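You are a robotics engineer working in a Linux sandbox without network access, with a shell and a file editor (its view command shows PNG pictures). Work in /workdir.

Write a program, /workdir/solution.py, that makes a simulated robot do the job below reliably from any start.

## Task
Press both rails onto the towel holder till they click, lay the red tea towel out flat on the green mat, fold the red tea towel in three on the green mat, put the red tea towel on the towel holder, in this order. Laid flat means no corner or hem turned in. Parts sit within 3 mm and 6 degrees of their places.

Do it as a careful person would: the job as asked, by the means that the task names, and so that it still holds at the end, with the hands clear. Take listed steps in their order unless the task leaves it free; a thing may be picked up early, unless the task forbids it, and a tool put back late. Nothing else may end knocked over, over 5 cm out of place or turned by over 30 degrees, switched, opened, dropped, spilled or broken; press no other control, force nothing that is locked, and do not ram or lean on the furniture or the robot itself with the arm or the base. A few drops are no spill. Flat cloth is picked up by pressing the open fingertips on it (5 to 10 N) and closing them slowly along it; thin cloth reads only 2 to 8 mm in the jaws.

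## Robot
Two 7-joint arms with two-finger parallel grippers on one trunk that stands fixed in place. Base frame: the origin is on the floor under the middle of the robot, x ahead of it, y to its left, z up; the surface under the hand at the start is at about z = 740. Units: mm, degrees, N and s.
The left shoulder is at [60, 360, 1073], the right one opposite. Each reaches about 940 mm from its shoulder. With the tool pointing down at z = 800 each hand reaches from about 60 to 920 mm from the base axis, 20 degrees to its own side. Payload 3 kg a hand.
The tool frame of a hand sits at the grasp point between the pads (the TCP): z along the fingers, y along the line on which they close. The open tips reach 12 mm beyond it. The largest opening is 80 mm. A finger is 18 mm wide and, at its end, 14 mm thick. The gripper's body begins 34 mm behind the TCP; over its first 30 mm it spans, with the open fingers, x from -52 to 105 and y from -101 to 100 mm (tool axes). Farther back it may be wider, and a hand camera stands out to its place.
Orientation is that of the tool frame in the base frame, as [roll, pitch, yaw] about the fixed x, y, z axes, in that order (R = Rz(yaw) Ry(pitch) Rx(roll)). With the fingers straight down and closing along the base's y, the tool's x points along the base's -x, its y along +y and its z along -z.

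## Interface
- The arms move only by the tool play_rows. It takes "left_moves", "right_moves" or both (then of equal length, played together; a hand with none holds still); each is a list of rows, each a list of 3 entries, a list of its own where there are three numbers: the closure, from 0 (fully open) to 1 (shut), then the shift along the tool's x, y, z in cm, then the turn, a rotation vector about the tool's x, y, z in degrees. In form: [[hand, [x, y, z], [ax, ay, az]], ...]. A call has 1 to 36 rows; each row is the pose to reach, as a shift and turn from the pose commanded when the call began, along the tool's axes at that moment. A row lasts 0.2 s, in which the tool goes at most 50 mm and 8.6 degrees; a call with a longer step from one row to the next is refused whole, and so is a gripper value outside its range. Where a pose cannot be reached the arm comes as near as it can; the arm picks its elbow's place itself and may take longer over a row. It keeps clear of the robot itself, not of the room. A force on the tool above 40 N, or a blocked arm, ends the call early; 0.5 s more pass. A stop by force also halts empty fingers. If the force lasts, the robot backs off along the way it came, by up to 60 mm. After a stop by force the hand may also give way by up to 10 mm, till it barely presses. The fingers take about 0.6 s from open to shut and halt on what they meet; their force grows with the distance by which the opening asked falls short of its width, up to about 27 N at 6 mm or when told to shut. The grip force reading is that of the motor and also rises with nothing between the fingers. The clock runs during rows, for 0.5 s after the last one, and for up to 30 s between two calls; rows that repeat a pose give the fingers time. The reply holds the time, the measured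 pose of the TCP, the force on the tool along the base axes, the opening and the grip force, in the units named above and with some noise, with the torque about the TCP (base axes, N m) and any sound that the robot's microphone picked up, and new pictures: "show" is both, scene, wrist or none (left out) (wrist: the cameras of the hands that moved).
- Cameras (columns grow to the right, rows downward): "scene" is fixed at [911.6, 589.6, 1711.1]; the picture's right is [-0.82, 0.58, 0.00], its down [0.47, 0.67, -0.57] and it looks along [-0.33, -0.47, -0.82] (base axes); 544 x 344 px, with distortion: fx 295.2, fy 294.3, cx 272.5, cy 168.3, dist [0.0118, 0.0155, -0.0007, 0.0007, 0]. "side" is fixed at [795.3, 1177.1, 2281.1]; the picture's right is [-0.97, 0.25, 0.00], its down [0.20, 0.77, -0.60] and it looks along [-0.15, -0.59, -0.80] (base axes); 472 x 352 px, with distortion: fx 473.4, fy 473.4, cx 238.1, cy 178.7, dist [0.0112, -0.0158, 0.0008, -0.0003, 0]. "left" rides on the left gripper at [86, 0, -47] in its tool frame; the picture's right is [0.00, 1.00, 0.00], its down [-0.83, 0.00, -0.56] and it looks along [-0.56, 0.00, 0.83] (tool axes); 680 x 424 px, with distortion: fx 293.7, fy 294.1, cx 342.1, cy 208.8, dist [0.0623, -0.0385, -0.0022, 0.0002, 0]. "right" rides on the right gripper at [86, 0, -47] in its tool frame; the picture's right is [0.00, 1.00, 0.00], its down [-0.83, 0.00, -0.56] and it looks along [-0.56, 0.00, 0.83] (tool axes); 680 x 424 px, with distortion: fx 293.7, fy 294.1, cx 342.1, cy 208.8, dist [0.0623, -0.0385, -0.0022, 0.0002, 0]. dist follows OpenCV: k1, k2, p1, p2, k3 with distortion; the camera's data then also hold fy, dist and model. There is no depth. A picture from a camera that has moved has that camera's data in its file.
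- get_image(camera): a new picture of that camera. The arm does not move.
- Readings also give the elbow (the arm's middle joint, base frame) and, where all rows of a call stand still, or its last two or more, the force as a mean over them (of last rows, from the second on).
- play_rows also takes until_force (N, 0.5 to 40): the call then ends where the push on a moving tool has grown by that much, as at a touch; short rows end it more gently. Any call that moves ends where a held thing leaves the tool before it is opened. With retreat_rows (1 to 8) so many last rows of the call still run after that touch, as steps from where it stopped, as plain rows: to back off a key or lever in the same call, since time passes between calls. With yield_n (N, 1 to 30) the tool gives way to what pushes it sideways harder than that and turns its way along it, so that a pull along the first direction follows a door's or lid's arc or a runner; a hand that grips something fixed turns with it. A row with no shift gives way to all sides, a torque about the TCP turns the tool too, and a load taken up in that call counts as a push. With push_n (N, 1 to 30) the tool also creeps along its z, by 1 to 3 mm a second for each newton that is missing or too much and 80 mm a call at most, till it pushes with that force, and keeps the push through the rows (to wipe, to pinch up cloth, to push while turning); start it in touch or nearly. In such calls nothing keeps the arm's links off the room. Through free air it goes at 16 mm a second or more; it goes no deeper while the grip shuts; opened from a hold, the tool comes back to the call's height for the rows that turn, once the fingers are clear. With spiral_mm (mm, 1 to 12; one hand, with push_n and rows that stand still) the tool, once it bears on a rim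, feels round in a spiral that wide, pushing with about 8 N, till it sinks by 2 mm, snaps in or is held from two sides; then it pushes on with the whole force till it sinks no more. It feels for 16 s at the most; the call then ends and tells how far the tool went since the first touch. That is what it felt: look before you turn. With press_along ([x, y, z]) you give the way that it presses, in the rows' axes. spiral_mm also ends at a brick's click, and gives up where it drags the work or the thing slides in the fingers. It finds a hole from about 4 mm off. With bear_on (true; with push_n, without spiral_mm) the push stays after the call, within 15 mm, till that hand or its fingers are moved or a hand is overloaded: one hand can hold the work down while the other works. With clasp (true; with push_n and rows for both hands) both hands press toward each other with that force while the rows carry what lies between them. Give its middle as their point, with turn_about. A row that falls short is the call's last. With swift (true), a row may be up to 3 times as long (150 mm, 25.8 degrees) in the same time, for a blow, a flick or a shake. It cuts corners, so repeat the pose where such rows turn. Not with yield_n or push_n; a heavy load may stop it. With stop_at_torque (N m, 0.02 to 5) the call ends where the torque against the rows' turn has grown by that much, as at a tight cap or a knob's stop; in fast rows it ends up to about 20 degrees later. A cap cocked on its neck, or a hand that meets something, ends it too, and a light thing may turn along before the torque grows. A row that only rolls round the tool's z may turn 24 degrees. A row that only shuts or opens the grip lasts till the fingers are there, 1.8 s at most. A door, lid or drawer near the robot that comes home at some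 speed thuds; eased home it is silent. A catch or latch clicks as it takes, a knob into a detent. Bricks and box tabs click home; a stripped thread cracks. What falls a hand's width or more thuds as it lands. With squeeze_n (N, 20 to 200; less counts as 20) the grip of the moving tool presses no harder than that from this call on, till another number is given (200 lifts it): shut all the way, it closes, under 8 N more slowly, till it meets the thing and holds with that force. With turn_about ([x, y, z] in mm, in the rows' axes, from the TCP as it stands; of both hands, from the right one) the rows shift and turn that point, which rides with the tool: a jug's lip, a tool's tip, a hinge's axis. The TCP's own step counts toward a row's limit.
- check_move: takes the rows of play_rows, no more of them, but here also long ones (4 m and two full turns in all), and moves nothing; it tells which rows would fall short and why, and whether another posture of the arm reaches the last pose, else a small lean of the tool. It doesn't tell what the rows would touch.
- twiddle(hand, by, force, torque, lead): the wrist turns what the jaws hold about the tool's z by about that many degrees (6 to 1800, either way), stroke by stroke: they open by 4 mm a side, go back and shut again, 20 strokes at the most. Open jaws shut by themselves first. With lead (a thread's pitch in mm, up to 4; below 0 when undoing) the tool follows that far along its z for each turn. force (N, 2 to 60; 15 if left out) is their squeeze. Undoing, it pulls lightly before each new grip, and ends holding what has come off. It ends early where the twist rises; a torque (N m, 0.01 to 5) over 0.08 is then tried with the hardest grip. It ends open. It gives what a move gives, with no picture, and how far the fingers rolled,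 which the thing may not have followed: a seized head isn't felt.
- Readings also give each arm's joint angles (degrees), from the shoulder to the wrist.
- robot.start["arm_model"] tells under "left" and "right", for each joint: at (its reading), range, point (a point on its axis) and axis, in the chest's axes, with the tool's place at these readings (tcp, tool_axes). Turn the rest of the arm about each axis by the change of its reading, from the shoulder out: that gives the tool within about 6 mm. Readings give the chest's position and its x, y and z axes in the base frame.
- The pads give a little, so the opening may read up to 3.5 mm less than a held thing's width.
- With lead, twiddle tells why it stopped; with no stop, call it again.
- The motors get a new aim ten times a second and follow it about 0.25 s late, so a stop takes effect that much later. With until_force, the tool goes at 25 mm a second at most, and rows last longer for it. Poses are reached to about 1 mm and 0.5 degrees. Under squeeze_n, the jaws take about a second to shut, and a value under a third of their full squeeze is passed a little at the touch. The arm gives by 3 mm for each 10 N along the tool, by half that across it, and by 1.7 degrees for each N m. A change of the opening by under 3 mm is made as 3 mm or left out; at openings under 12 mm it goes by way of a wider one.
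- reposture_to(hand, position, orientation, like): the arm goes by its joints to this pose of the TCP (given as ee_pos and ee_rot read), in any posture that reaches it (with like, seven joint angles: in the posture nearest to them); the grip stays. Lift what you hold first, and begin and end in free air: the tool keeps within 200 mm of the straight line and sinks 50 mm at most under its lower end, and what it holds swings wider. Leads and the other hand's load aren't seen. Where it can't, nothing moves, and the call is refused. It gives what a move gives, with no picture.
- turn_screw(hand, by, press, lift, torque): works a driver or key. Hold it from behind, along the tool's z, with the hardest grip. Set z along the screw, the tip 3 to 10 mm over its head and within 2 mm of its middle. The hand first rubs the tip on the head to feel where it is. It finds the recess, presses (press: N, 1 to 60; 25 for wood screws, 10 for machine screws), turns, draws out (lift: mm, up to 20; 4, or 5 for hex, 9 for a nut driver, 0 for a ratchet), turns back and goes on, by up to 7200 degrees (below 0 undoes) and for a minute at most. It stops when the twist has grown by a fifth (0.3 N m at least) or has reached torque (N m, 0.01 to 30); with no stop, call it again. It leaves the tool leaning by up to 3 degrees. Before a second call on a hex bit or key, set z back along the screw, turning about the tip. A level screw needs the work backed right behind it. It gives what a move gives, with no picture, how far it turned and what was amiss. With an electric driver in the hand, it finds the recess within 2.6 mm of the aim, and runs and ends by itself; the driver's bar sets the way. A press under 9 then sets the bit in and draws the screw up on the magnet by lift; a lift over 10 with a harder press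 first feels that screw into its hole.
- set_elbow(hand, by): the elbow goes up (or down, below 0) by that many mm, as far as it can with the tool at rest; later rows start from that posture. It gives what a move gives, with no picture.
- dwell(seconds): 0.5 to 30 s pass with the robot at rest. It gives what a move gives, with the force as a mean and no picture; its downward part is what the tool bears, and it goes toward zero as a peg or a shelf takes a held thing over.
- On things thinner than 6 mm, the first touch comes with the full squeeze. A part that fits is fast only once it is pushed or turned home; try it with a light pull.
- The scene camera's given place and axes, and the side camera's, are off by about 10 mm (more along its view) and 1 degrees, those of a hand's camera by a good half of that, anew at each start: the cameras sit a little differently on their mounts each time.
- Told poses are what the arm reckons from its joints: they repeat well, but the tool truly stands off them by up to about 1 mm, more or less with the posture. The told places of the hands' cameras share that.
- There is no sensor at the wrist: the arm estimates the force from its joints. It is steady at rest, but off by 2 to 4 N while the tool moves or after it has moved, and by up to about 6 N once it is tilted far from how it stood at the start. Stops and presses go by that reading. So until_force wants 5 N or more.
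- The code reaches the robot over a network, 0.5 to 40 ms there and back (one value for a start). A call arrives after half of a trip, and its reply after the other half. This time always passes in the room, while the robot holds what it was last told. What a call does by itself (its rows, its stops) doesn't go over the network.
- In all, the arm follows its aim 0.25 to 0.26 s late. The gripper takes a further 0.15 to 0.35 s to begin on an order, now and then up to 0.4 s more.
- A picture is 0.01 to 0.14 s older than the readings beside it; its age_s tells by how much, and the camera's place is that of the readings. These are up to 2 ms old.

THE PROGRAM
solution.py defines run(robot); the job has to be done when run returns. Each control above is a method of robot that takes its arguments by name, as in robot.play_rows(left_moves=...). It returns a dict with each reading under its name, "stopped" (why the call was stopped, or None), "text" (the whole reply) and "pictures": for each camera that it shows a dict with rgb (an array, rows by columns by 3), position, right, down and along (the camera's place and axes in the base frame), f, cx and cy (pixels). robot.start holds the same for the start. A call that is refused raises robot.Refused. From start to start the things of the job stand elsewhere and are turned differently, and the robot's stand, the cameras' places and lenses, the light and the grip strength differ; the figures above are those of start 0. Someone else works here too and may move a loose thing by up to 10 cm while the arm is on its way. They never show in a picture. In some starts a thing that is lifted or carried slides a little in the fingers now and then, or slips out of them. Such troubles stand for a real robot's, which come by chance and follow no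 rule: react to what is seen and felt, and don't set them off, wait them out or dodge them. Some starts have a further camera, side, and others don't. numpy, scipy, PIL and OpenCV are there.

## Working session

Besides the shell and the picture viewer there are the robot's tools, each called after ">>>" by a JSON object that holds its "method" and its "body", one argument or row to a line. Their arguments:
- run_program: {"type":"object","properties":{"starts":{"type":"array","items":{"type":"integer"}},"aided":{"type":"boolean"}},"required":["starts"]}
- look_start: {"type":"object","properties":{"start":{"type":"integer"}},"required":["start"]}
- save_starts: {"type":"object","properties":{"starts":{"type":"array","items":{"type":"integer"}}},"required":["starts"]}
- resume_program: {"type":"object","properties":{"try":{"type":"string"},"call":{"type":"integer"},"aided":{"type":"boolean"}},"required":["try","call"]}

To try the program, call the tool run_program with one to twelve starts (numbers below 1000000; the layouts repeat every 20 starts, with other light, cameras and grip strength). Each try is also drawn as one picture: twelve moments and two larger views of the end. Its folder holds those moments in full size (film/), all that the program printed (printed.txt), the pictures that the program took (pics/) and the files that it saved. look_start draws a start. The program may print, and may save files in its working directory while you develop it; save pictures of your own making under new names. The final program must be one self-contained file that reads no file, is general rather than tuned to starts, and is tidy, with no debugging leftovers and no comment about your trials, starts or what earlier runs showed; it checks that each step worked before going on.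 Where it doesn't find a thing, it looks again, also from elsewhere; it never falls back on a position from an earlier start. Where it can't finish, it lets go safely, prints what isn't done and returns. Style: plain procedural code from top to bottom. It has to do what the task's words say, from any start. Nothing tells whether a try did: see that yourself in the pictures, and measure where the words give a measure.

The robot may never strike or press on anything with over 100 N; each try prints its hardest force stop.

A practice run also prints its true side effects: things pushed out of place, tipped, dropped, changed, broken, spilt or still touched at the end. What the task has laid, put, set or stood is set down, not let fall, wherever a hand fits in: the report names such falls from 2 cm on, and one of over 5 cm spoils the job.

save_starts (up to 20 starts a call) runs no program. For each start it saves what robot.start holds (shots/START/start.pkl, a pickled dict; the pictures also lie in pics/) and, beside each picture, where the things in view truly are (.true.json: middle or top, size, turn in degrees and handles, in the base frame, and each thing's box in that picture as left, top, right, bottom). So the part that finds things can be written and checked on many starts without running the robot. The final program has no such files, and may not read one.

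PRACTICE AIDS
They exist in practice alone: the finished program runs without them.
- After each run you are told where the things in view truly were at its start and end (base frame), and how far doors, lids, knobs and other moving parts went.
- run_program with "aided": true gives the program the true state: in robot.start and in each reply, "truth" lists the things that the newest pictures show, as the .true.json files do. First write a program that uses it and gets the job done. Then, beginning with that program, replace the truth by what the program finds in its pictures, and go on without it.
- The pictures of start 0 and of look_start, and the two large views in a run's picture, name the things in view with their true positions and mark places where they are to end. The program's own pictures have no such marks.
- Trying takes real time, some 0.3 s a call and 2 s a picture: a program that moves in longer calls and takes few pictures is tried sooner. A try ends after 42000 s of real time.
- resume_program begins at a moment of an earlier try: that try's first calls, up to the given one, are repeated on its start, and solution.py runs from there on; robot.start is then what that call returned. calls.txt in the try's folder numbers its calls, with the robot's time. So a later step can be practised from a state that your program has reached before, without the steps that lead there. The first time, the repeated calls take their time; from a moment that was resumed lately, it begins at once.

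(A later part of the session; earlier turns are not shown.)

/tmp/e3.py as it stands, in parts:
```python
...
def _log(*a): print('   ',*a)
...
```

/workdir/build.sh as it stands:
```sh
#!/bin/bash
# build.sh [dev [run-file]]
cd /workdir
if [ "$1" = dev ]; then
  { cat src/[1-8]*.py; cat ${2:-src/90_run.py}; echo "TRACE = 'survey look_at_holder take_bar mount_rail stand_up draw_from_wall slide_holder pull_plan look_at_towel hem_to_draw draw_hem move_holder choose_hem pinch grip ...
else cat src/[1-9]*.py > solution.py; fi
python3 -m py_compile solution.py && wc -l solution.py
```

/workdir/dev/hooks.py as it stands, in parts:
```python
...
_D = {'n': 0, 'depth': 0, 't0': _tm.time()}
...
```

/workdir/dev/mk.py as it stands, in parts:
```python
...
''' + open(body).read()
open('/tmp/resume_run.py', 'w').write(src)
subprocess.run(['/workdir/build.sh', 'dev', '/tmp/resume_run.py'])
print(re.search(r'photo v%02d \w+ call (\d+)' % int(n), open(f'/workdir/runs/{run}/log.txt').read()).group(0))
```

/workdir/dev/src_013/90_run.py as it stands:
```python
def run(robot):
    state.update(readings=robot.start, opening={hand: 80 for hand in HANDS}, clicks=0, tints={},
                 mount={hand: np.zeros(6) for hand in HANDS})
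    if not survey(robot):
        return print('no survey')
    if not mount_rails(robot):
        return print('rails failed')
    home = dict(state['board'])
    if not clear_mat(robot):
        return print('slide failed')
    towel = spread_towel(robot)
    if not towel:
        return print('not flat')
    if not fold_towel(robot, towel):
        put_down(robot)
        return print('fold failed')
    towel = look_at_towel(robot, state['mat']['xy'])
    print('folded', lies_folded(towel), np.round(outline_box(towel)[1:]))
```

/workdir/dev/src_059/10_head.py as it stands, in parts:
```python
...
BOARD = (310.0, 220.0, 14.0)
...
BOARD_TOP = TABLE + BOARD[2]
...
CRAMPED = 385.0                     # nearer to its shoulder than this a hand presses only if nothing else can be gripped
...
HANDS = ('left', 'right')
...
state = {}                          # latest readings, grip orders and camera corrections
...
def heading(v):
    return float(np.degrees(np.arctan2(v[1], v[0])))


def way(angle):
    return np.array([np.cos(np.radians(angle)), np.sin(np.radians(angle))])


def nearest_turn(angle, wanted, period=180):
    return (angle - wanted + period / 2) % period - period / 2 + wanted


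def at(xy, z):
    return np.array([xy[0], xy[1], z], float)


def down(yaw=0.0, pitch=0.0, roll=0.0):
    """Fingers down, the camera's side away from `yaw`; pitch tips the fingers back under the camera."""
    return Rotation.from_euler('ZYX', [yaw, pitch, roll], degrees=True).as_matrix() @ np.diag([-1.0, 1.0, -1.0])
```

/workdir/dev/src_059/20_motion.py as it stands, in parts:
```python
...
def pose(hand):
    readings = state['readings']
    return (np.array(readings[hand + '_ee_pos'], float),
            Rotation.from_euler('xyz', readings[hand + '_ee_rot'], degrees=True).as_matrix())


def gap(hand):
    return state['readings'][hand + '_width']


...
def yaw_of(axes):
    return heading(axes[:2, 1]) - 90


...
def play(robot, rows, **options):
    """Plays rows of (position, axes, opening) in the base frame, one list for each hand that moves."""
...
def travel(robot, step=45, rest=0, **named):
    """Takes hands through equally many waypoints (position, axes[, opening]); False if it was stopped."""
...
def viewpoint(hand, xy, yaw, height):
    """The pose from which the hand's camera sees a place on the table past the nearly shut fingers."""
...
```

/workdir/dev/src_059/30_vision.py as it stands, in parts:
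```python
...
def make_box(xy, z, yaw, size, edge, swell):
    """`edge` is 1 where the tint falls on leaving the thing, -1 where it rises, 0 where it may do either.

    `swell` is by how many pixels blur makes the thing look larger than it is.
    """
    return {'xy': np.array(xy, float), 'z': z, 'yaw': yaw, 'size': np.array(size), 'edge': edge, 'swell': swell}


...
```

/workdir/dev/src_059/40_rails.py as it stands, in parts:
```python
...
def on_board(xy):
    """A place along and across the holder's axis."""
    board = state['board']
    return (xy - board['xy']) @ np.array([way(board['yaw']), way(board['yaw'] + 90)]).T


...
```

View /workdir/runs/059_start160/film.png

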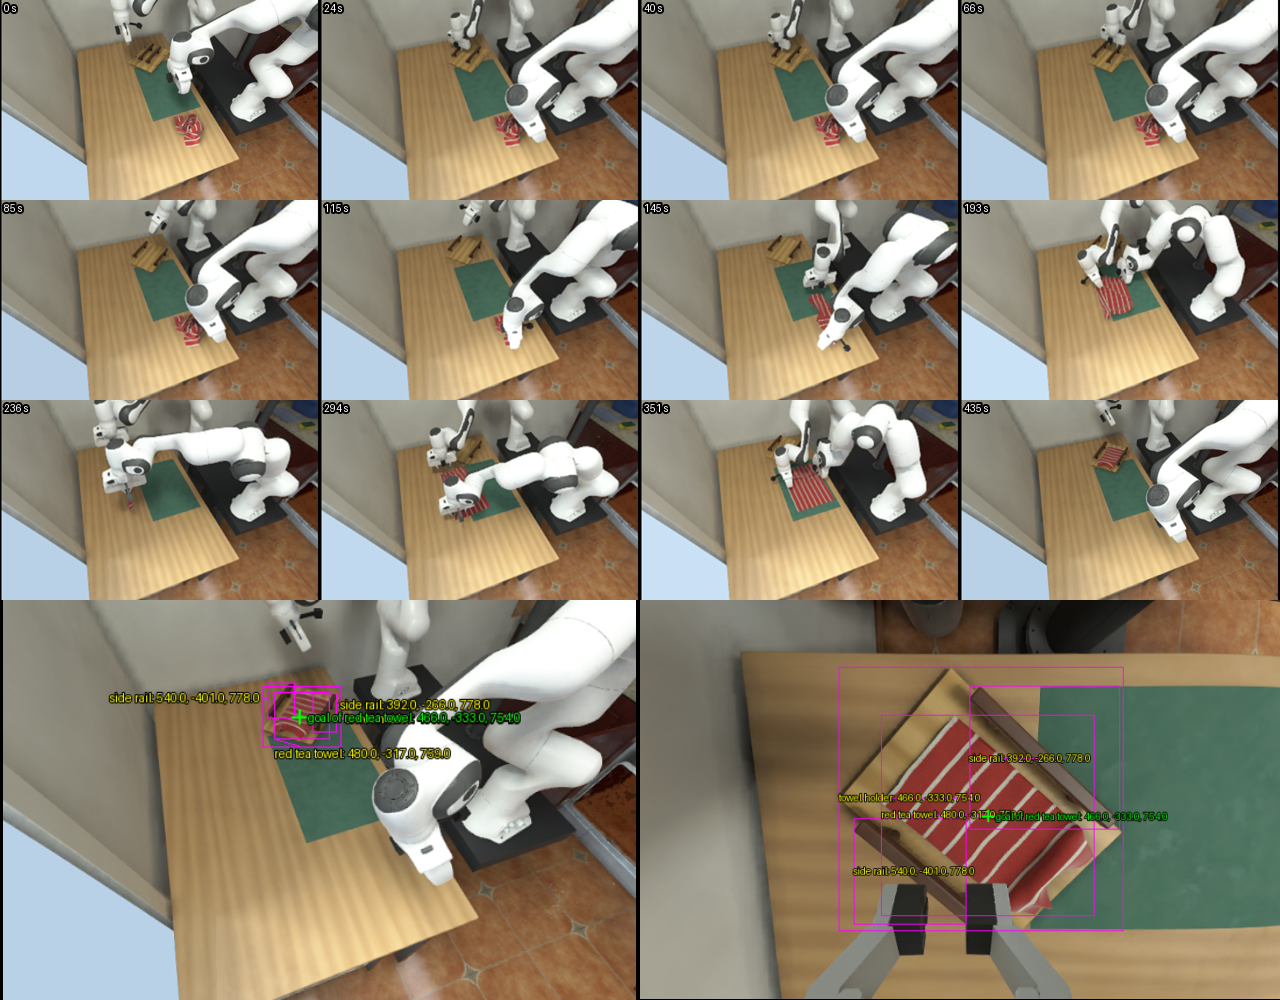

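```bash
cd /workdir; for r in 034_start14 038_start14 039_start14; do echo "== $r"; sed -n '/^def lay_end/,/^def carry_stack/p' runs/$r/solution.py; done; for r in 031 032 033; do echo "== $r"; sed -n '/^def carry_stack/,/^# ---/p' runs/${r}_start14/solution.py | head -40; done | cut -c1-170 | head -90; tail -45 runs/059_start167/calls.txt | tr '\n' ';'; ls runs/059_start167/pics | grep json | tail -8 | tr '\n' ' '
```

```text
== 034_start14
def lay_end(robot, xy, onward, yaw):
    """Draws the held end of the folded towel down to a place, and tips the part between the pads over onward."""
    z, axes = surface(xy) + 19, down(yaw, 10)
    route = [(at(xy - back * onward, z + rise), axes) for back, rise in ((45, 40), (12, 14), (0, 0))]
    if not travel(robot, step=25, rest=1, right=route) or not holds('right'):
        return False
    play(robot, {'right': [(at(xy + on * onward, z + rise), axes, width) for on, rise, width in
                           ((0, 0, 0), (0, 0, 40), (0, 0, 40), (8, 1, 40), (20, 2, 40), (35, 5, 40), (50, 12, 40), (60, 30, 40), (60, 70, 40))]})
    return True


def carry_stack(robot, towel):
== 038_start14
def lay_end(robot, xy, onward, yaw):
    """Draws the held end of the folded towel down to a place, and lets the part between the pads fall onward."""
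    z, axes = surface(xy) + 19, down(yaw, 10)
    route = [(at(xy - back * onward, z + rise), axes) for back, rise in ((45, 40), (12, 14), (0, 0))]
    if not travel(robot, step=25, rest=1, right=route) or not holds('right'):
        return False
    play(robot, {'right': [(at(xy + on * onward, z + rise), axes, width) for on, rise, width in
                           ((0, 0, 70), (4, 1, 70), (12, 2, 70), (20, 3, 70), (20, 3, 70), (26, 18, 70), (42, 28, 70), (50, 70, 70))]})
    return True


def carry_stack(robot, towel):
def lay_end(*a):
    _D['watch'] = 1; play(a[0], {'right': [pose('right') + (0,)]}); r = _le(*a); _D['watch'] = 0; return r
def trial(robot):
    towel = look_at_towel(robot, np.array([594., -19]), 'right')
    _log(carry_stack(robot, towel))
    look_at_holder(robot)
    towel = look_at_towel(robot, state['board']['xy'], 'right', BOARD_TOP + 6)
    _log(on_board(towel['rim']).min(0), on_board(towel['rim']).max(0), lies_folded(towel))
TRACE = 'survey look_at_holder take_bar mount_rail stand_up draw_from_wall slide_holder pull_plan look_at_towel choose_hem pinch grip_tip grip_corner take_other_end hang_and_trail hang hang_and_lay open_out lay_flat fold_towel lies_flat lies_folded scoop lay_end carry_stack stow_towel on_holder do_job'.split()


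# ======== development hooks (not part of the final program)
import pickle as _pk, time as _tm, functools as _ft, traceback as _tb
_D = {'n': 0, 'depth': 0, 't0': _tm.time()}
def _fmt(x, d=0):
    if isinstance(x, np.ndarray): return str(np.round(x, 1).tolist()) if x.size < 8 else '<a>'
    if isinstance(x, (float, np.floating)): return ('%.2f' if abs(x) < 2 else '%.1f') % x
    if isinstance(x, dict): return '{' + ' '.join('%s:%s' % (k, _fmt(v, d + 1)) for k, v in x.items() if k not in ('grid', 'mask', 'rim', 'points', 'level', 'stripes', 'paleness', 'size', 'edge', 'swell', 'ends')) + '}'
    if isinstance(x, (list, tuple)): return '(' + ' '.join(_fmt(v, d + 1) for v in x) + ')'
    return str(x) if isinstance(x, (str, int, bool, np.bool_, type(None), np.integer)) else ''
def _log(*a):
    with open('log.txt', 'a') as f: f.write('%6.1f %4d ' % (state.get('readings', {}).get('time_s', 0), _tm.time() - _D['t0']) + '  ' * _D['depth'] + ' '.join(map(str, a)) + '\n')
def _trace(name):
    fn = globals()[name]
    @_ft.wraps(fn)
    def w(*a, **k):
        _log('>', name, _fmt(a[1:])[:170]); _D['depth'] += 1
        try: r = fn(*a, **k)
        finally: _D['depth'] -= 1
        _log('<', name, _fmt(r)[:260], 'w', gap('left'), gap('right')); return r
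    globals()[name] = w
for _n in TRACE:
    if _n in globals(): _trace(_n)
_play = play
def play(robot, rows, **o):
    r = _play(robot, rows, **o); R = state['readings']; _D['calls'] = _D.get('calls', 0) + 1
    odd = [l[:150] for l in R['text'].splitlines() if l.startswith('heard') or 'short' in l or 'reach' in l]
    miss = max(np.linalg.norm(pose(h)[0] - p[-1][0]) for h, p in rows.items())
    with open('joints.txt', 'a') as f:
        for h in rows: f.write('%d %s %s yaw %d tilt %d q %s elbow %s w %s\n' % (_D['calls'], h[0], np.round(pose(h)[0]).astype(int).tolist(), yaw_of(pose(h)[1]), np.degrees(np.arccos(min(-pose(h)[1][2, 2], 1))), np.round(R[h + '_joint angles']).astype(int).tolist(), np.round(R[h + '_elbow']).astype(int).tolist(), gap(h)))
    if odd or R['stopped'] or miss > 14 or 'push_n' in o:
        _log('! call', _D['calls'], o, *['%s %s F%s w%s' % (h[0], _fmt(pose(h)[0]), _fmt(np.array(R[h + '_contact_force'])), gap(h)) for h in rows], 'miss %.0f' % miss, (R['stopped'] or '')[:90], odd)
    return r
def photo(robot, hand):
    r = robot.get_image(camera=hand); pic = r['pictures'][hand]; _D['n'] += 1; _D['calls'] = _D.get('calls', 0) + 1
    keep = {k: v for k, v in state.items() if k != 'readings'}
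    _pk.dump(dict(pic=pic, hand=hand, pose=pose(hand), gap=gap(hand), truth=r.get('truth'), state=keep), open('v%02d.pkl' % _D['n'], 'wb'))
    T = [t for t in r.get('truth') or [] if t['name'] == 'red tea towel']
    _log('photo', 'v%02d' % _D['n'], hand, 'call', _D['calls'], *([T[0].get('lies_open'), np.array(T[0].get('own_corners', [])).astype(int).tolist()] if T else []))
    return make_view(pic, hand, *pose(hand), gap(hand))
_run = run
def run(robot):
    _D['t0'] = _tm.time()
    try: _run(robot)
    except Exception: _log(_tb.format_exc()); print(_tb.format_exc()[-400:])
def peek(robot, tag, cam='scene'):
    r = robot.get_image(camera=cam); _D['calls'] = _D.get('calls', 0) + 1; _D['p'] = _D.get('p', 0) + 1
    cv2.imwrite('p%02d.png' % _D['p'], r['pictures'][cam]['rgb'][..., ::-1])
    T = [t for t in r.get('truth') or [] if t['name'] == 'red tea towel']
    _log('peek p%02d' % _D['p'], tag, 'call', _D['calls'], 'w', gap('left'), gap('right'), *([T[0].get('lies_open'), np.array(T[0].get('own_corners', [])).astype(int).tolist()] if T else []))
class Late(Exception): pass
LIMIT = globals().get('LIMIT', 5400)
_play2 = play
def play(robot, rows, **o):
    if _tm.time() - _D['t0'] > LIMIT: raise Late()
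    return _play2(robot, rows, **o)
_raise = raise_elbow
def raise_elbow(robot, hand):
    before = state['readings']; _raise(robot, hand)
    if state['readings'] is not before:
        _D['calls'] = _D.get('calls', 0) + 1
        _log('! elbow', hand, _fmt(pose(hand)[0]), before[hand + '_elbow'], state['readings'][hand + '_elbow'])
_unroll = unroll
def unroll(robot, hand):
    before = state['readings'][hand + '_joint angles']; r = _unroll(robot, hand)
    if r: _D['calls'] = _D.get('calls', 0) + 1
    if r or abs(before[4]) > 115: _log('! unroll', hand, r, before, state['readings'][hand + '_joint angles'])
    return r
== 039_start14
def lay_end(robot, xy, onward, yaw):
    """Draws the held end of the folded towel down to a place, and lets the part between the pads fall onward."""
    z, axes = surface(xy) + 19, down(yaw, 10)
    route = [(at(xy - back * onward, z + rise), axes) for back, rise in ((45, 40), (12, 14), (0, 0))]
    if not travel(robot, step=25, rest=1, right=route) or not holds('right'):
        return False
    play(robot, {'right': [(at(xy + on * onward, z + rise), axes, width) for on, rise, width in
                           ((0, 0, 70), (4, 1, 70), (12, 2, 70), (20, 3, 70), (20, 3, 70), (26, 18, 70), (42, 28, 70), (50, 70, 70))]})
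    return True


def carry_stack(robot, towel):
== 031
def carry_stack(robot, towel):
    """Lifts the folded towel near one end and draws it onto the holder between the rails; False if it slipped."""
    grip, yaw, onward, last_yaw = carry_plan(towel)
    if not pinch(robot, {'right': (grip, yaw)}):
        return False
    middle, end = towel['xy'], state['board']['xy'] + 128 * onward
    top, begin = BAR_HEIGHT + 245, end - 240 * onward
    route = [(at((grip + middle) / 2, TABLE + 110), yaw), (at(middle, top), yaw),
             (at((middle + begin) / 2, top), (yaw + last_yaw) / 2), (at(begin, top), last_yaw)]
    if not travel(robot, step=30, rest=4, right=[leaning('right', place, turn) for place, turn in route]) or not holds('right'):
        return False
    route = [at(begin + 10 * onward, BOARD_TOP + 215), at(end - 45 * onward, BOARD_TOP + 50),
             at(end - 12 * onward, BOARD_TOP + 34), at(end, BOARD_TOP + 22)]
    if not travel(robot, step=25, right=[(place, down(last_yaw, 10)) for place in route]) or not holds('right'):
        return False
    smooth_out(robot, ['right'], -onward, 76)
    return True



import pickle, base64
def run(robot):
    state.update(pickle.loads(base64.b64decode('gASV3QUAAAAAAAB9lCiMB29wZW5pbmeUfZQojARsZWZ0lEsOjAVyaWdodJRLDnWMBmNsaWNrc5RLAowFdGludHOUfZQoaAOMFm51bXB5Ll9jb3JlLm11bHRpYX
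    state['readings'] = robot.start
    _D['calls'] = 140
    trial(robot)
def one(robot, grip, yaw, back, opening):
    axes = down(yaw)
    go_alone(robot, 'right', (at(grip, TABLE + 70), axes, opening))
    travel(robot, right=[(at(grip, TABLE + z), axes) for z in (45, 33, 24, 17)])
    p = pose('right')[0]
    widths = [opening] * 3 + list(np.linspace(opening, 0, STEPS + 1)[1:]) + [0]
    if FORCE > 0:
        play(robot, {'right': [(p, axes, w) for w in widths]}, push_n=FORCE)
    else:
        play(robot, {'right': [(at(p, TABLE + 12 + FORCE), axes, w) for w in widths]})
    _log('PINCH', pose('right')[0], state['readings']['right_contact_force'], gap('right'))
    travel(robot, step=25, right=[(at(grip, TABLE + 30), axes), (at(grip + 25 * back, TABLE + 105), axes)])
    peek(robot, 'lifted')
    travel(robot, step=25, right=[(at(grip, TABLE + 20), axes)])
== 032
def carry_stack(robot, towel):
    """Lifts the folded towel near one end and draws it onto the holder between the rails; False if it slipped."""
    grip, yaw, onward, last_yaw = carry_plan(towel)
    if not pinch(robot, {'right': (grip, yaw)}):
        return False
    middle, end = towel['xy'], state['board']['xy'] + 128 * onward
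    top, begin = BAR_HEIGHT + 245, end - 240 * onward
    route = [(at((grip + middle) / 2, TABLE + 110), yaw), (at(middle, top), yaw),
             (at((middle + begin) / 2, top), (yaw + last_yaw) / 2), (at(begin, top), last_yaw)]
    if not travel(robot, step=30, rest=4, right=[leaning('right', place, turn) for place, turn in route]) or not holds('right'):
        return False
    route = [at(begin + 10 * onward, BOARD_TOP + 215), at(end - 45 * onward, BOARD_TOP + 50),
             at(end - 12 * onward, BOARD_TOP + 34), at(end, BOARD_TOP + 22)]
    if not travel(robot, step=25, right=[(place, down(last_yaw, 10)) for place in route]) or not holds('right'):
        return False
    smooth_out(robot, ['right'], -onward, 76)
    return True



import pickle, base64
def run(robot):
    state.update(pickle.loads(base64.b64decode('gASV3QUAAAAAAAB9lCiMB29wZW5pbmeUfZQojARsZWZ0lEsOjAVyaWdodJRLDnWMBmNsaWNrc5RLAowFdGludHOUfZQoaAOMFm51bXB5Ll9jb3JlLm11bHRpYX
    state['readings'] = robot.start
    _D['calls'] = 140
    trial(robot)
def one(robot, grip, yaw, back, opening):
    axes = down(yaw)
    go_alone(robot, 'right', (at(grip, TABLE + 70), axes, opening))
    travel(robot, right=[(at(grip, TABLE + z), axes) for z in (45, 33, 24, 17)])
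    p = pose('right')[0]
    widths = [opening] * 3 + list(np.linspace(opening, 0, STEPS + 1)[1:]) + [0]
    if FORCE > 0:
        play(robot, {'right': [(p, axes, w) for w in widths]}, push_n=FORCE)
    else:
        play(robot, {'right': [(at(p, TABLE + 12 + FORCE), axes, w) for w in widths]})
    _log('PINCH', pose('right')[0], state['readings']['right_contact_force'], gap('right'))
    travel(robot, step=25, right=[(at(grip, TABLE + 30), axes), (at(grip + 25 * back, TABLE + 105), axes)])
    peek(robot, 'lifted')
    travel(robot, step=25, right=[(at(grip, TABLE + 20), axes)])
== 033
def carry_stack(robot, towel):
    """Lifts the folded towel near one end and draws it onto the holder between the rails; False if it slipped."""
    grip, yaw, onward, last_yaw = carry_plan(towel)
    if not pinch(robot, {'right': (grip, yaw)}):
        return False
    middle, end = towel['xy'], state['board']['xy'] + 128 * onward
    top, begin = BAR_HEIGHT + 245, end - 240 * onward
88 179.9 s play_rows;89 181.4 s play_rows;90 182.6 s play_rows;91 186.1 s play_rows;92 186.1 s get_image;93 187.3 s play_rows;94 187.3 s get_image;95 190.0 s play_rows;96 191.5 s play_rows;97 195.5 s play_rows;98 197.2 s play_rows;99 200.3 s play_rows;100 200.4 s get_image;101 206.9 s play_rows;102 208.4 s play_rows;103 222.2 s play_rows;104 223.1 s play_rows;105 226.7 s play_rows;106 227.9 s play_rows;107 233.5 s play_rows;108 235.8 s play_rows;109 239.3 s play_rows;110 239.4 s get_image;111 242.4 s play_rows;112 245.5 s play_rows;113 250.8 s play_rows;114 252.4 s play_rows;115 254.4 s play_rows;116 254.4 s get_image;117 257.2 s play_rows;118 257.2 s get_image;119 259.9 s play_rows;120 261.2 s play_rows;121 266.5 s play_rows;122 268.1 s play_rows;123 275.9 s play_rows;124 276.8 s play_rows;125 278.1 s play_rows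;126 281.5 s play_rows;127 283.6 s play_rows;128 285.7 s play_rows;129 285.8 s get_image;130 288.1 s play_rows;131 288.2 s get_image;132 290.3 s play_rows;117_left.json 119_left.json 126_left.json 139_left.json 146_right.json 148_right.json 161_right.json 163_right.json 
```

```bash
cd /workdir; cat > dev/rel.py <<'E'
# rel.py VARIANT : dev build that resumes just before lay_end
import sys, subprocess
src = '''
LIMIT = 1500
CLOSE = False
VARIANT = %r
def snap(robot, tag):
    r = robot.get_image(camera='right'); _D['p'] = _D.get('p', 0) + 1
    T = [t for t in r.get('truth') or [] if t['name'] == 'red tea towel']
    im = r['pictures']['right']['rgb'][..., ::-1].copy()
    if T:
        cs = [np.r_[on_board(np.array(c[:2])) * _D['sign'], c[2] - 754].round().astype(int).tolist() for c in T[0]['own_corners']]
        _log('SNAP', VARIANT, tag, 'top %%d' %% (T[0]['top_z'] - 754), T[0]['lies_open'], sorted(cs), 'w', gap('right'))
        tag += ' top %%d open %%.2f' %% (T[0]['top_z'] - 754, T[0]['lies_open'])
    cv2.putText(im, VARIANT + ' ' + tag, (4, 22), 0, .7, (0, 0, 0), 2); cv2.imwrite('p%%02d.png' %% _D['p'], im)
    return r
def run(robot):
    state.update(readings=robot.start, opening={'left': 14, 'right': 0}, clicks=0, clicked=set(), popped=False, cramped=CRAMPED, rails=[], tints={}, mount={h: np.zeros(6) for h in HANDS})
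    T = [t for t in robot.get_image(camera='scene')['truth'] if t['name'] == 'towel holder'][0]
    state['board'] = B = make_box((T.get('centre') or T['top'])[:2], 747, T['yaw'] + 90, BOARD, 0, 0)
    position, axes = pose('right'); yaw = yaw_of(axes)
    onward = way(nearest_turn(yaw + 90, heading(B['xy'] - position[:2]))); _D['sign'] = np.sign(onward @ way(B['yaw']))
    end = position[:2] + 216 * onward
    _log('end', on_board(end), gap('right'))
    def P(on, z, width=0, pitch=8, roll=0):
        return at(end + on * onward, BOARD_TOP + z), down(yaw, pitch, roll * np.sign(onward @ way(yaw + 90))), width
    def rows(*r, **o): play(robot, {'right': [P(*x) for x in r]}, **o)
    def route(*r, step=25, rest=1): travel(robot, step=step, rest=rest, right=[P(*x) for x in r])
    exec(VARIANTS[VARIANT.rstrip('*')], dict(globals(), **locals(), see=lambda tag: VARIANT.endswith('*') and snap(robot, tag)))
    travel(robot, rest=2, right=[viewpoint('right', B['xy'] + 30 * onward, yaw, 260)])
    snap(robot, 'final')
''' % sys.argv[1] + open('/workdir/dev/variants.py').read()
open('/tmp/resume_run.py', 'w').write(src)
subprocess.run(['/workdir/build.sh', 'dev', '/tmp/resume_run.py'])
E
cat > dev/variants.py <<'E'
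VARIANTS = dict(
V0='''
route((-45,59,0,0),(-12,33,0,5),(0,19)); see('down')
rows((0,19,70)); see('open')
rows((4,20,70),(12,21,70),(20,22,70),(20,22,70)); see('swept')
rows((26,37,70),(42,47,70),(50,89,70))
''',
AIR45='''
route((-35,70,0,0),(0,45)); see('down')
rows((0,45,80)); see('open')
rows((10,52,80),(20,70,80),(25,100,80))
''',
)
E
python3 dev/rel.py 'V0*'
```

```text
1649 solution.py
```

>>> {"method": "resume_program", "body": {
  "try": "059_start167",
  "call": 124,
  "aided": true
}}

```text
start 167: the program ran to its end; ended at 286 s after 10 calls; force stops 0; side effects: none; picture: runs/060_start167/film.png
truly, at the start (base frame, mm): towel holder middle [583.0, -304.0, 754.0], turned 60.0 degrees; side rail middle [601.0, -273.0, 778.0], turned 60.0 degrees; side rail middle [565.0, -335.0, 778.0], turned 60.0 degrees; red tea towel middle [558.0, 433.0, 764.0], its own corners [[584.0, 412.0, 741.0], [638.0, 341.0, 762.0], [479.0, 461.0, 772.0], [617.0, 555.0, 743.0]], 20% lying open; green mat top [570.0, 45.0, 740.0], turned -90.0 degrees; towel holder top [583.0, -304.0, 754.0], turned 60.0 degrees
truly, at the end (base frame, mm): towel holder middle [585.0, -302.0, 754.0], turned 57.0 degrees; side rail middle [640.0, -219.0, 778.0], turned 57.0 degrees; side rail middle [530.0, -386.0, 778.0], turned 57.0 degrees; red tea towel middle [639.0, -337.0, 759.0], its own corners [[558.0, -226.0, 755.0], [776.0, -376.0, 741.0], [700.0, -466.0, 754.0], [493.0, -325.0, 768.0]], 34% lying open; green mat top [570.0, 45.0, 740.0], turned -90.0 degrees; towel holder top [585.0, -302.0, 754.0], turned 57.0 degrees
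```

```bash
cd /workdir; diff -r src dev/src_059 && echo same; cat build.sh; ls runs | tail -20; wc -l src/*
```

```text
same
#!/bin/bash
# build.sh [dev [run-file]]
cd /workdir
if [ "$1" = dev ]; then
  { cat src/[1-8]*.py; cat ${2:-src/90_run.py}; echo "TRACE = 'survey look_at_holder take_bar mount_rail stand_up draw_from_wall slide_holder pull_plan look_at_towel hem_to_draw draw_hem move_holder choose_hem pinch grip_tip grip_corner take_other_end hang_and_trail hang hang_and_lay open_out lay_flat fold_towel lies_flat lies_folded scoop lay_end carry_stack stow_towel on_holder do_job'.split()"; cat dev/hooks.py; } > solution.py
else cat src/[1-9]*.py > solution.py; fi
python3 -m py_compile solution.py && wc -l solution.py
057_start148
057_start149
057_start150
057_start153
057_start158
057_start159
058_start158
059_start160
059_start161
059_start162
059_start163
059_start164
059_start165
059_start166
059_start167
059_start168
059_start169
059_start170
059_start171
060_start167
   77 src/10_head.py
  282 src/20_motion.py
  240 src/30_vision.py
  328 src/40_rails.py
  312 src/50_cloth_vision.py
  293 src/60_cloth.py
   64 src/90_run.py
 1596 total
```

```bash
cd /workdir; cat src/60_cloth.py
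```

```text
# ---------------------------------------------------------------- handling the towel

def touch_down(robot, poses, opening):
    """Brings the open fingertips down to these poses on the cloth."""
    farthest = max(touch[0] for touch, _ in poses.values())
    above = {hand: (touch + [0, 0, 45 if touch[0] < farthest - 100 else 95], axes, opening)
             for hand, (touch, axes) in poses.items()}
    if not (go(robot, **above) if len(above) == 2 else go_alone(robot, *next(iter(above.items())))):
        return False
    if not travel(robot, **{hand: [(touch + [0, 0, rise], axes) for rise in (28, 14, 5, 0)]
                            for hand, (touch, axes) in poses.items()}):
        return False
    for hand, (touch, axes) in poses.items():
        if np.linalg.norm(touch[:2] - SHOULDER[hand][:2]) < STIFF:
            travel(robot, step=0.8, until_force=5, **{hand: [(touch - [0, 0, 4], axes)]})
    return True


def pinch(robot, spots, opening=60):
    """Presses the open fingertips on the cloth and shuts them along it."""
    if not touch_down(robot, pinch_poses(spots)[0], opening):
        return False
    for shares in ((1, 1, 1, 1, 0.8, 0.6, 0.4, 0.2, 0, 0), (0, 0, 0)):
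        if play(robot, {hand: [pose(hand) + (opening * share,) for share in shares] for hand in spots}, push_n=8):
            break
    travel(robot, rest=1, **{hand: [(pose(hand)[0] + [0, 0, 12], pose(hand)[1])] for hand in spots})
    return holds(*spots)


def draw_hem(robot, spots, shifts):
    """Presses the open fingertips on a hem and slides it over the mat, which pulls the ridges out of the towel."""
    lasts, _ = pinch_poses({hand: (xy + shifts[hand], yaw) for hand, (xy, yaw) in spots.items()})
    if touch_down(robot, {hand: (last - at(shifts[hand], 0), axes) for hand, (last, axes) in lasts.items()}, 60):
        longest = max(np.linalg.norm(shift) for shift in shifts.values())
        pace = 14 if all(may_press(hand, last[:2]) for hand, (last, _) in lasts.items()) else 7
        steps = np.r_[0, 0, 0, np.linspace(0, 1, min(6 + int(longest / pace), 33))]
        play(robot, {hand: [(pose(hand)[0] + s * at(shift, 0), pose(hand)[1], 60) for s in steps]
                     for hand, shift in shifts.items()}, push_n=7)
    lift_off(robot, HANDS)


def put_down(robot):
    """Lowers whatever cloth is still held to the table, away from its edge and from the holder, and opens both hands."""
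    high = [hand for hand in HANDS if holds(hand) and pose(hand)[0][2] > surface(pose(hand)[0][:2]) + 45]
    if high:
        middle = state['mat']['xy']
        places = np.array([pose(hand)[0] for hand in high])
        shift = np.array([np.clip(middle[0] + 20, 500, 640) - places[:, 0].mean(), max(middle[1] - 150 - places[:, 1].min(), 0), 0])
        for hand in HANDS:
            if hand not in high and not holds(hand):
                go(robot, **{hand: parked(hand)})
        for step in (40, 20):
            routes = {hand: [leaning(hand, place + shift, yaw_of(pose(hand)[1])),
                             pitched(hand, at(place + shift, TABLE + 28), yaw_of(pose(hand)[1]))]
                      for hand, place in zip(high, places)}
            if max(pose(hand)[0][2] for hand in high) > TABLE + 45:
                travel(robot, step=step, **routes)
                places = np.array([pose(hand)[0] for hand in high])
                shift = np.array([40, 0, 0])
    shut = [hand for hand in HANDS if state['opening'][hand] == 0]
    if shut:
        let_go(robot, shut, 60)


def grip_tip(robot, hand, towel, tip):
    """Pinches the towel as near to a point of its rim as both fingertips fit, and farther in if that fails."""
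    for attempt in range(3):
        spot = towel and tip_spot(towel, hand, tip, 5 + 25 * attempt)
        if not spot:
            break
        if pinch(robot, {hand: spot}, opening=56 + 6 * attempt):
            return True
        let_go(robot, [hand], 60)
        towel = spot_towel(look(robot, hand, spot[0], 0, 400))
    return False


def hang_and_trail(robot, hand):
    """Lets the towel hang from one hand, then lays it in a band toward that hand's side; returns where the band begins."""
    middle = state['mat']['xy']
    if hand == 'left':
        yaw, first, last = -70, middle[1] / 2 - 60, middle[1] / 2 + 450
    else:
        yaw, first, last = 70, min(middle[1] + 280, 215), max(middle[1] - 230, state['board']['xy'][1] + holder_reach()[0] + 105)
    begin = np.array([np.clip(middle[0] - 20, 470, 570), first])
    position, axes = pose(hand)
    lifted = at(position, 1050) + 0.3 * at(begin - position[:2], 0)
    route = [(position + [0, 0, 60], axes), leaning(hand, lifted, easy_yaw(hand, lifted)), leaning(hand, at(begin, 1275), yaw)]
    if travel(robot, rest=3, **{hand: route}) and holds(hand):
        if travel(robot, **{hand: [pitched(hand, at((begin[0], last), 775), yaw)]}) and holds(hand):
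            return begin
    return None


def carry_both(robot, turns, places, **options):
    """Takes both hands through (middle, z, half their distance, yaw), each turned by its own angle from that yaw."""
    route = []
    for middle, z, half, yaw in places:
        tilted = pitchings if z < 800 else leanings
        route.append(easiest({hand: tilted(hand, at(middle + side * half * way(yaw + 90), z), yaw + turns[hand])
                              for hand, side in zip(HANDS, (1, -1))})[0])
    if not travel(robot, **options, **{hand: [poses[hand] for poses in route] for hand in HANDS}):
        return False
    return holds(*HANDS) and all(np.linalg.norm(pose(hand)[0] - route[-1][hand][0]) < 25 for hand in HANDS)


def between_hands():
    """The middle between the hands, half their distance, and the way they face."""
    left, right = pose('left')[0][:2], pose('right')[0][:2]
    return (left + right) / 2, np.linalg.norm(left - right) / 2, nearest_turn(heading(left - right) - 90, 0, 360)


def hang(robot, turns, place, top, widest):
    """Lifts what both hands hold till it hangs free over a place and draws it taut; half its width, or None if it slipped."""
    middle, half, yaw = between_hands()
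    half = min(half, widest - 15)
    if not carry_both(robot, turns, [(middle + s * (place - middle), z, half, yaw * turned) for s, z, turned in
                                     ((0.1, 830, 0.8), (0.45, (top + 860) / 2, 0.4), (0.85, top + 15, 0), (1, top, 0))],
                      step=40, rest=1):
        return None
    slack = carry_both(robot, turns, [(place, top, widest, 0)], step=5, until_force=5)
    return between_hands()[1] - (0 if slack else 3) if holds(*HANDS) else None


def hang_and_lay(robot, turns, widest, end, onward, path):
    """Lets the towel hang from both hands where a path begins and lays it down along x or against it, up to `end`."""
    half = hang(robot, turns, end + [onward * path[0][0], 0], TABLE + path[0][1], widest)
    places = [(end + [onward * along, 0], TABLE + up, half, 0) for along, up in path[1:]]
    return bool(half) and carry_both(robot, turns, places[:1], step=35) and carry_both(robot, turns, places[1:], step=12)


def lay_flat(robot, length, onward, y):
    """Lays the towel across the work place, at that y, from the hem of that length whose corners the hands hold.

    The hands come down backward, which makes the flap beyond their pinches fall outward, and then draw the slack out.
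    """
    end = np.array([work_place()[0] + onward * SHORT / 2, y])
    hang_and_lay(robot, CAMERAS_OUT, length / 2 - 8, end, onward, [HANGING[length]] + LANDING)


def take_first_tip(robot, towel, spurned):
    """Pinches a tip of the towel and returns the hand, or None; a tip that wouldn't be gripped joins the spurned ones."""
    hand, tip = first_tip(towel, spurned) or (None, None)
    if hand and not grip_tip(robot, hand, towel, tip):
        spurned.append(tip)
        return None
    spurned.clear()
    state['cramped'] = CRAMPED if hand else state['cramped'] - 25
    return hand


def open_out(robot, hand):
    """Works the towel that one hand holds toward a lie in which a hem shows.

    Hung by any part and trailed, the towel ends in a corner. Held there too, it hangs folded on the line between
    the hands, and laid down like that it shows other corners with their hems. If it is too short for both hands,
    it is first hung by that corner.
    """
    other, side = ('right', 1) if hand == 'left' else ('left', -1)
    for last_try in (False, True):
        begin = hang_and_trail(robot, hand)
        towel = begin is not None and holder_aside() and spot_towel(look(robot, other, begin + [0, side * 110], 0, 400))
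        if not towel:
            return
        corner = towel['rim'][np.argmin(side * towel['rim'][:, 1])]
        if grip_tip(robot, other, towel, corner):
            break
        put_down(robot)
        if last_try or not grip_tip(robot, hand, towel, corner):
            return
    turns = {hand: nearest_turn(yaw_of(pose(hand)[1]) - between_hands()[2], CAMERAS_OUT[hand], 360) for hand in HANDS}
    hang_and_lay(robot, turns, 240, np.array([work_place()[0] + 90, 50]), 1, DIAGONAL_LAY)


def spread_towel(robot, xy):
    """Works the towel till it lies flat on the mat; returns how it lies then, or None."""
    last_way, lays, open_lays, draws, spurned = 0, 0, 0, 0, []
    while state['readings']['time_s'] < PATIENCE and state['cramped'] > CRAMPED - 110:
        towel = look_at_towel(robot, xy)
        flat = towel and lies_flat(towel, open_lays // 6)
        if not towel or flat and off_mat(towel) < 2:
            return towel
        if not holder_aside() and np.linalg.norm(towel['xy'] - state['board']['xy']) > 200:
            if not move_holder(robot, clear_place()):
                break
            continue
        may_draw = holder_aside() and draws < 2 + 2 * flat
        may_lay = holder_aside() and lays < (8 if towel['opened'] > OPEN else 3)
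        drawing = may_draw and hem_to_draw(towel, state['mat']['xy'] if flat else work_place(), last_way)
        hem = may_lay and not drawing and choose_hem(towel, last_way)
        xy = towel['xy']
        if drawing:
            draw_hem(robot, *drawing)
            draws += 1
        elif hem:
            spots, length, onward = hem
            lays, open_lays, draws = lays + 1, open_lays + (towel['opened'] > OPEN), 0
            if pinch(robot, spots, 56):
                y = work_place()[1] if length == LONG and towel['opened'] > OPEN else max(work_place()[1], 0)
                lay_flat(robot, length, onward, y)
                last_way, xy = onward * (length == LONG), np.array([work_place()[0] + 20, y + 20])
        else:
            last_way, lays, draws = 0, 0, 0
            hand = take_first_tip(robot, towel, spurned)
            if hand:
                open_out(robot, hand)
                xy = np.array([work_place()[0] + 20, 50])
        put_down(robot)
    return None


def fold_towel(robot, towel, failures):
    """Lifts the towel at a third of its length, lays its long end on the mat and the two other thirds back over that."""
    choices = fold_pinches(towel)
    if not choices or not pinch(robot, choices[failures % len(choices)]):
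        return False
    held, _, facing = between_hands()
    onward = -np.sign((towel['xy'] - held) @ way(facing)) * way(0)
    middle = state['mat']['xy']
    hem = middle + [np.clip(520 - middle[0], -70, 50), 80] - LONG / 6 * onward
    half = hang(robot, CAMERAS_OUT, hem - 28 * onward, TABLE + 320, SHORT / 2)
    if not half or not carry_both(robot, CAMERAS_OUT, [(hem + along * onward, TABLE + height, half, 0)
                                                       for along, height in FOLDING], step=20):
        return False
    here = {hand: pose(hand) for hand in HANDS}
    play(robot, {hand: [(position + at(-onward * shift, rise), axes, 30) for shift, rise in
                        ((0, 0), (13, 1), (26, 2), (38, 3), (47, 20), (47, 60))]
                 for hand, (position, axes) in here.items()})
    return True


def carry_plan(towel):
    """Which end of the folded towel to take and at which yaw, and the way and yaw for laying it on the holder."""
    middle, _, _, angle = outline_box(towel)
    strip = towel['points'][np.abs((towel['points'] - middle) @ way(angle + 90)) < 15] - middle
    board, plans = state['board'], []
    for lead, onward, flip in itertools.product((angle, angle + 180), (board['yaw'], board['yaw'] + 180), (-90, 90)):
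        grip = middle + ((strip @ way(lead)).max() - 31) * way(lead)
        begin, end = (board['xy'] + s * way(onward) for s in (-200, 145))
        yaws = [nearest_turn(course + flip, easy_yaw('right', xy), 360) for course, xy in ((lead, grip), (onward, end))]
        strain = max(abs(yaw - easy_yaw('right', xy)) for yaw, xy in zip(yaws, (grip, end)))
        spare = min(spare_reach('right', at(xy, z), down(0)) for xy, z in
                    ((grip, TABLE + 20), (begin, BOARD_TOP + 265), (end, BOARD_TOP + 20)))
        room = min(room_at_wall(xy, yaws[1]) for xy in (begin, end)) - 10 - 200 * over_rails(grip, yaws[0])[0]
        plans.append((min(spare, 10) + 3 * min(room, 0) - max(strain, 90) - 0.05 * abs(yaws[1] - yaws[0]),
                      (grip, way(lead), yaws[0], way(onward), yaws[1])))
    return max(plans, key=lambda item: item[0])[1]


def scoop(robot, grip, outward, yaw):
    """Pinches the folded towel with one fingertip on the mat just past its end, which turns all layers up between the pads."""
    axes = max((down(yaw, pitch, -2.5 * np.sign(outward @ way(yaw + 90))) for pitch in (0, -6, 6, -12, 12)),
               key=lambda tilted: min(spare_reach('right', at(grip, TABLE + 17), tilted), 0))
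    if not go_alone(robot, 'right', (at(grip, TABLE + 70), axes, 80)):
        return False
    travel(robot, right=[(at(grip, TABLE + z), axes) for z in (45, 33, 24, 17)])
    play(robot, {'right': [pose('right') + (width,) for width in (80, 80, 80, 70, 60, 50, 40, 30, 20, 10, 0, 0)]}, push_n=10)
    travel(robot, step=25, rest=1, right=[(at(grip, TABLE + 30), axes), (at(grip - 25 * outward, TABLE + 100), axes)])
    return holds('right')


def lay_end(robot, xy, onward, yaw):
    """Draws the held end of the folded towel down to a place, and lets the part between the pads fall onward."""
    z, axes = surface(xy) + 19, down(yaw, 8)
    route = [(at(xy - back * onward, z + rise), down(yaw, pitch)) for back, rise, pitch in ((45, 40, 0), (12, 14, 5), (0, 0, 8))]
    if not travel(robot, step=25, rest=1, right=route) or not holds('right'):
        return False
    play(robot, {'right': [(at(xy + on * onward, z + rise), axes, width) for on, rise, width in
                           ((0, 0, 70), (4, 1, 70), (12, 2, 70), (20, 3, 70), (20, 3, 70), (26, 18, 70), (42, 28, 70), (50, 70, 70))]})
    return True


def carry_stack(robot, towel):
    """Lifts the folded towel by one end and draws it onto the holder between the rails; False if it slipped.

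    The lower end brushes over the board's edge on its way in, so that its corners don't turn under.
    """
    grip, outward, yaw, onward, last_yaw = carry_plan(towel)
    if not scoop(robot, grip, outward, yaw):
        return False
    if gap('right') < ONE_LAYER:
        lay_end(robot, grip + 5 * outward, outward, yaw)
        return False
    middle, end = towel['xy'], state['board']['xy'] + 96 * onward
    top, begin = BAR_HEIGHT + 275, end - 292 * onward
    route = [(at(middle, top - 70), yaw)]
    route += [(at(middle + s * (begin - middle), top), yaw + s * (last_yaw - yaw)) for s in np.sin(np.linspace(0, np.pi / 2, 21)) ** 2]
    route += [(at(begin, BOARD_TOP + 265), last_yaw)]
    if not travel(robot, step=35, rest=5, right=[leaning('right', place, turn) for place, turn in route]) or not holds('right'):
        return False
    travel(robot, step=25, right=[(at(begin + 76 * onward, BOARD_TOP + 226), down(last_yaw))])
    return lay_end(robot, end, onward, last_yaw)
```

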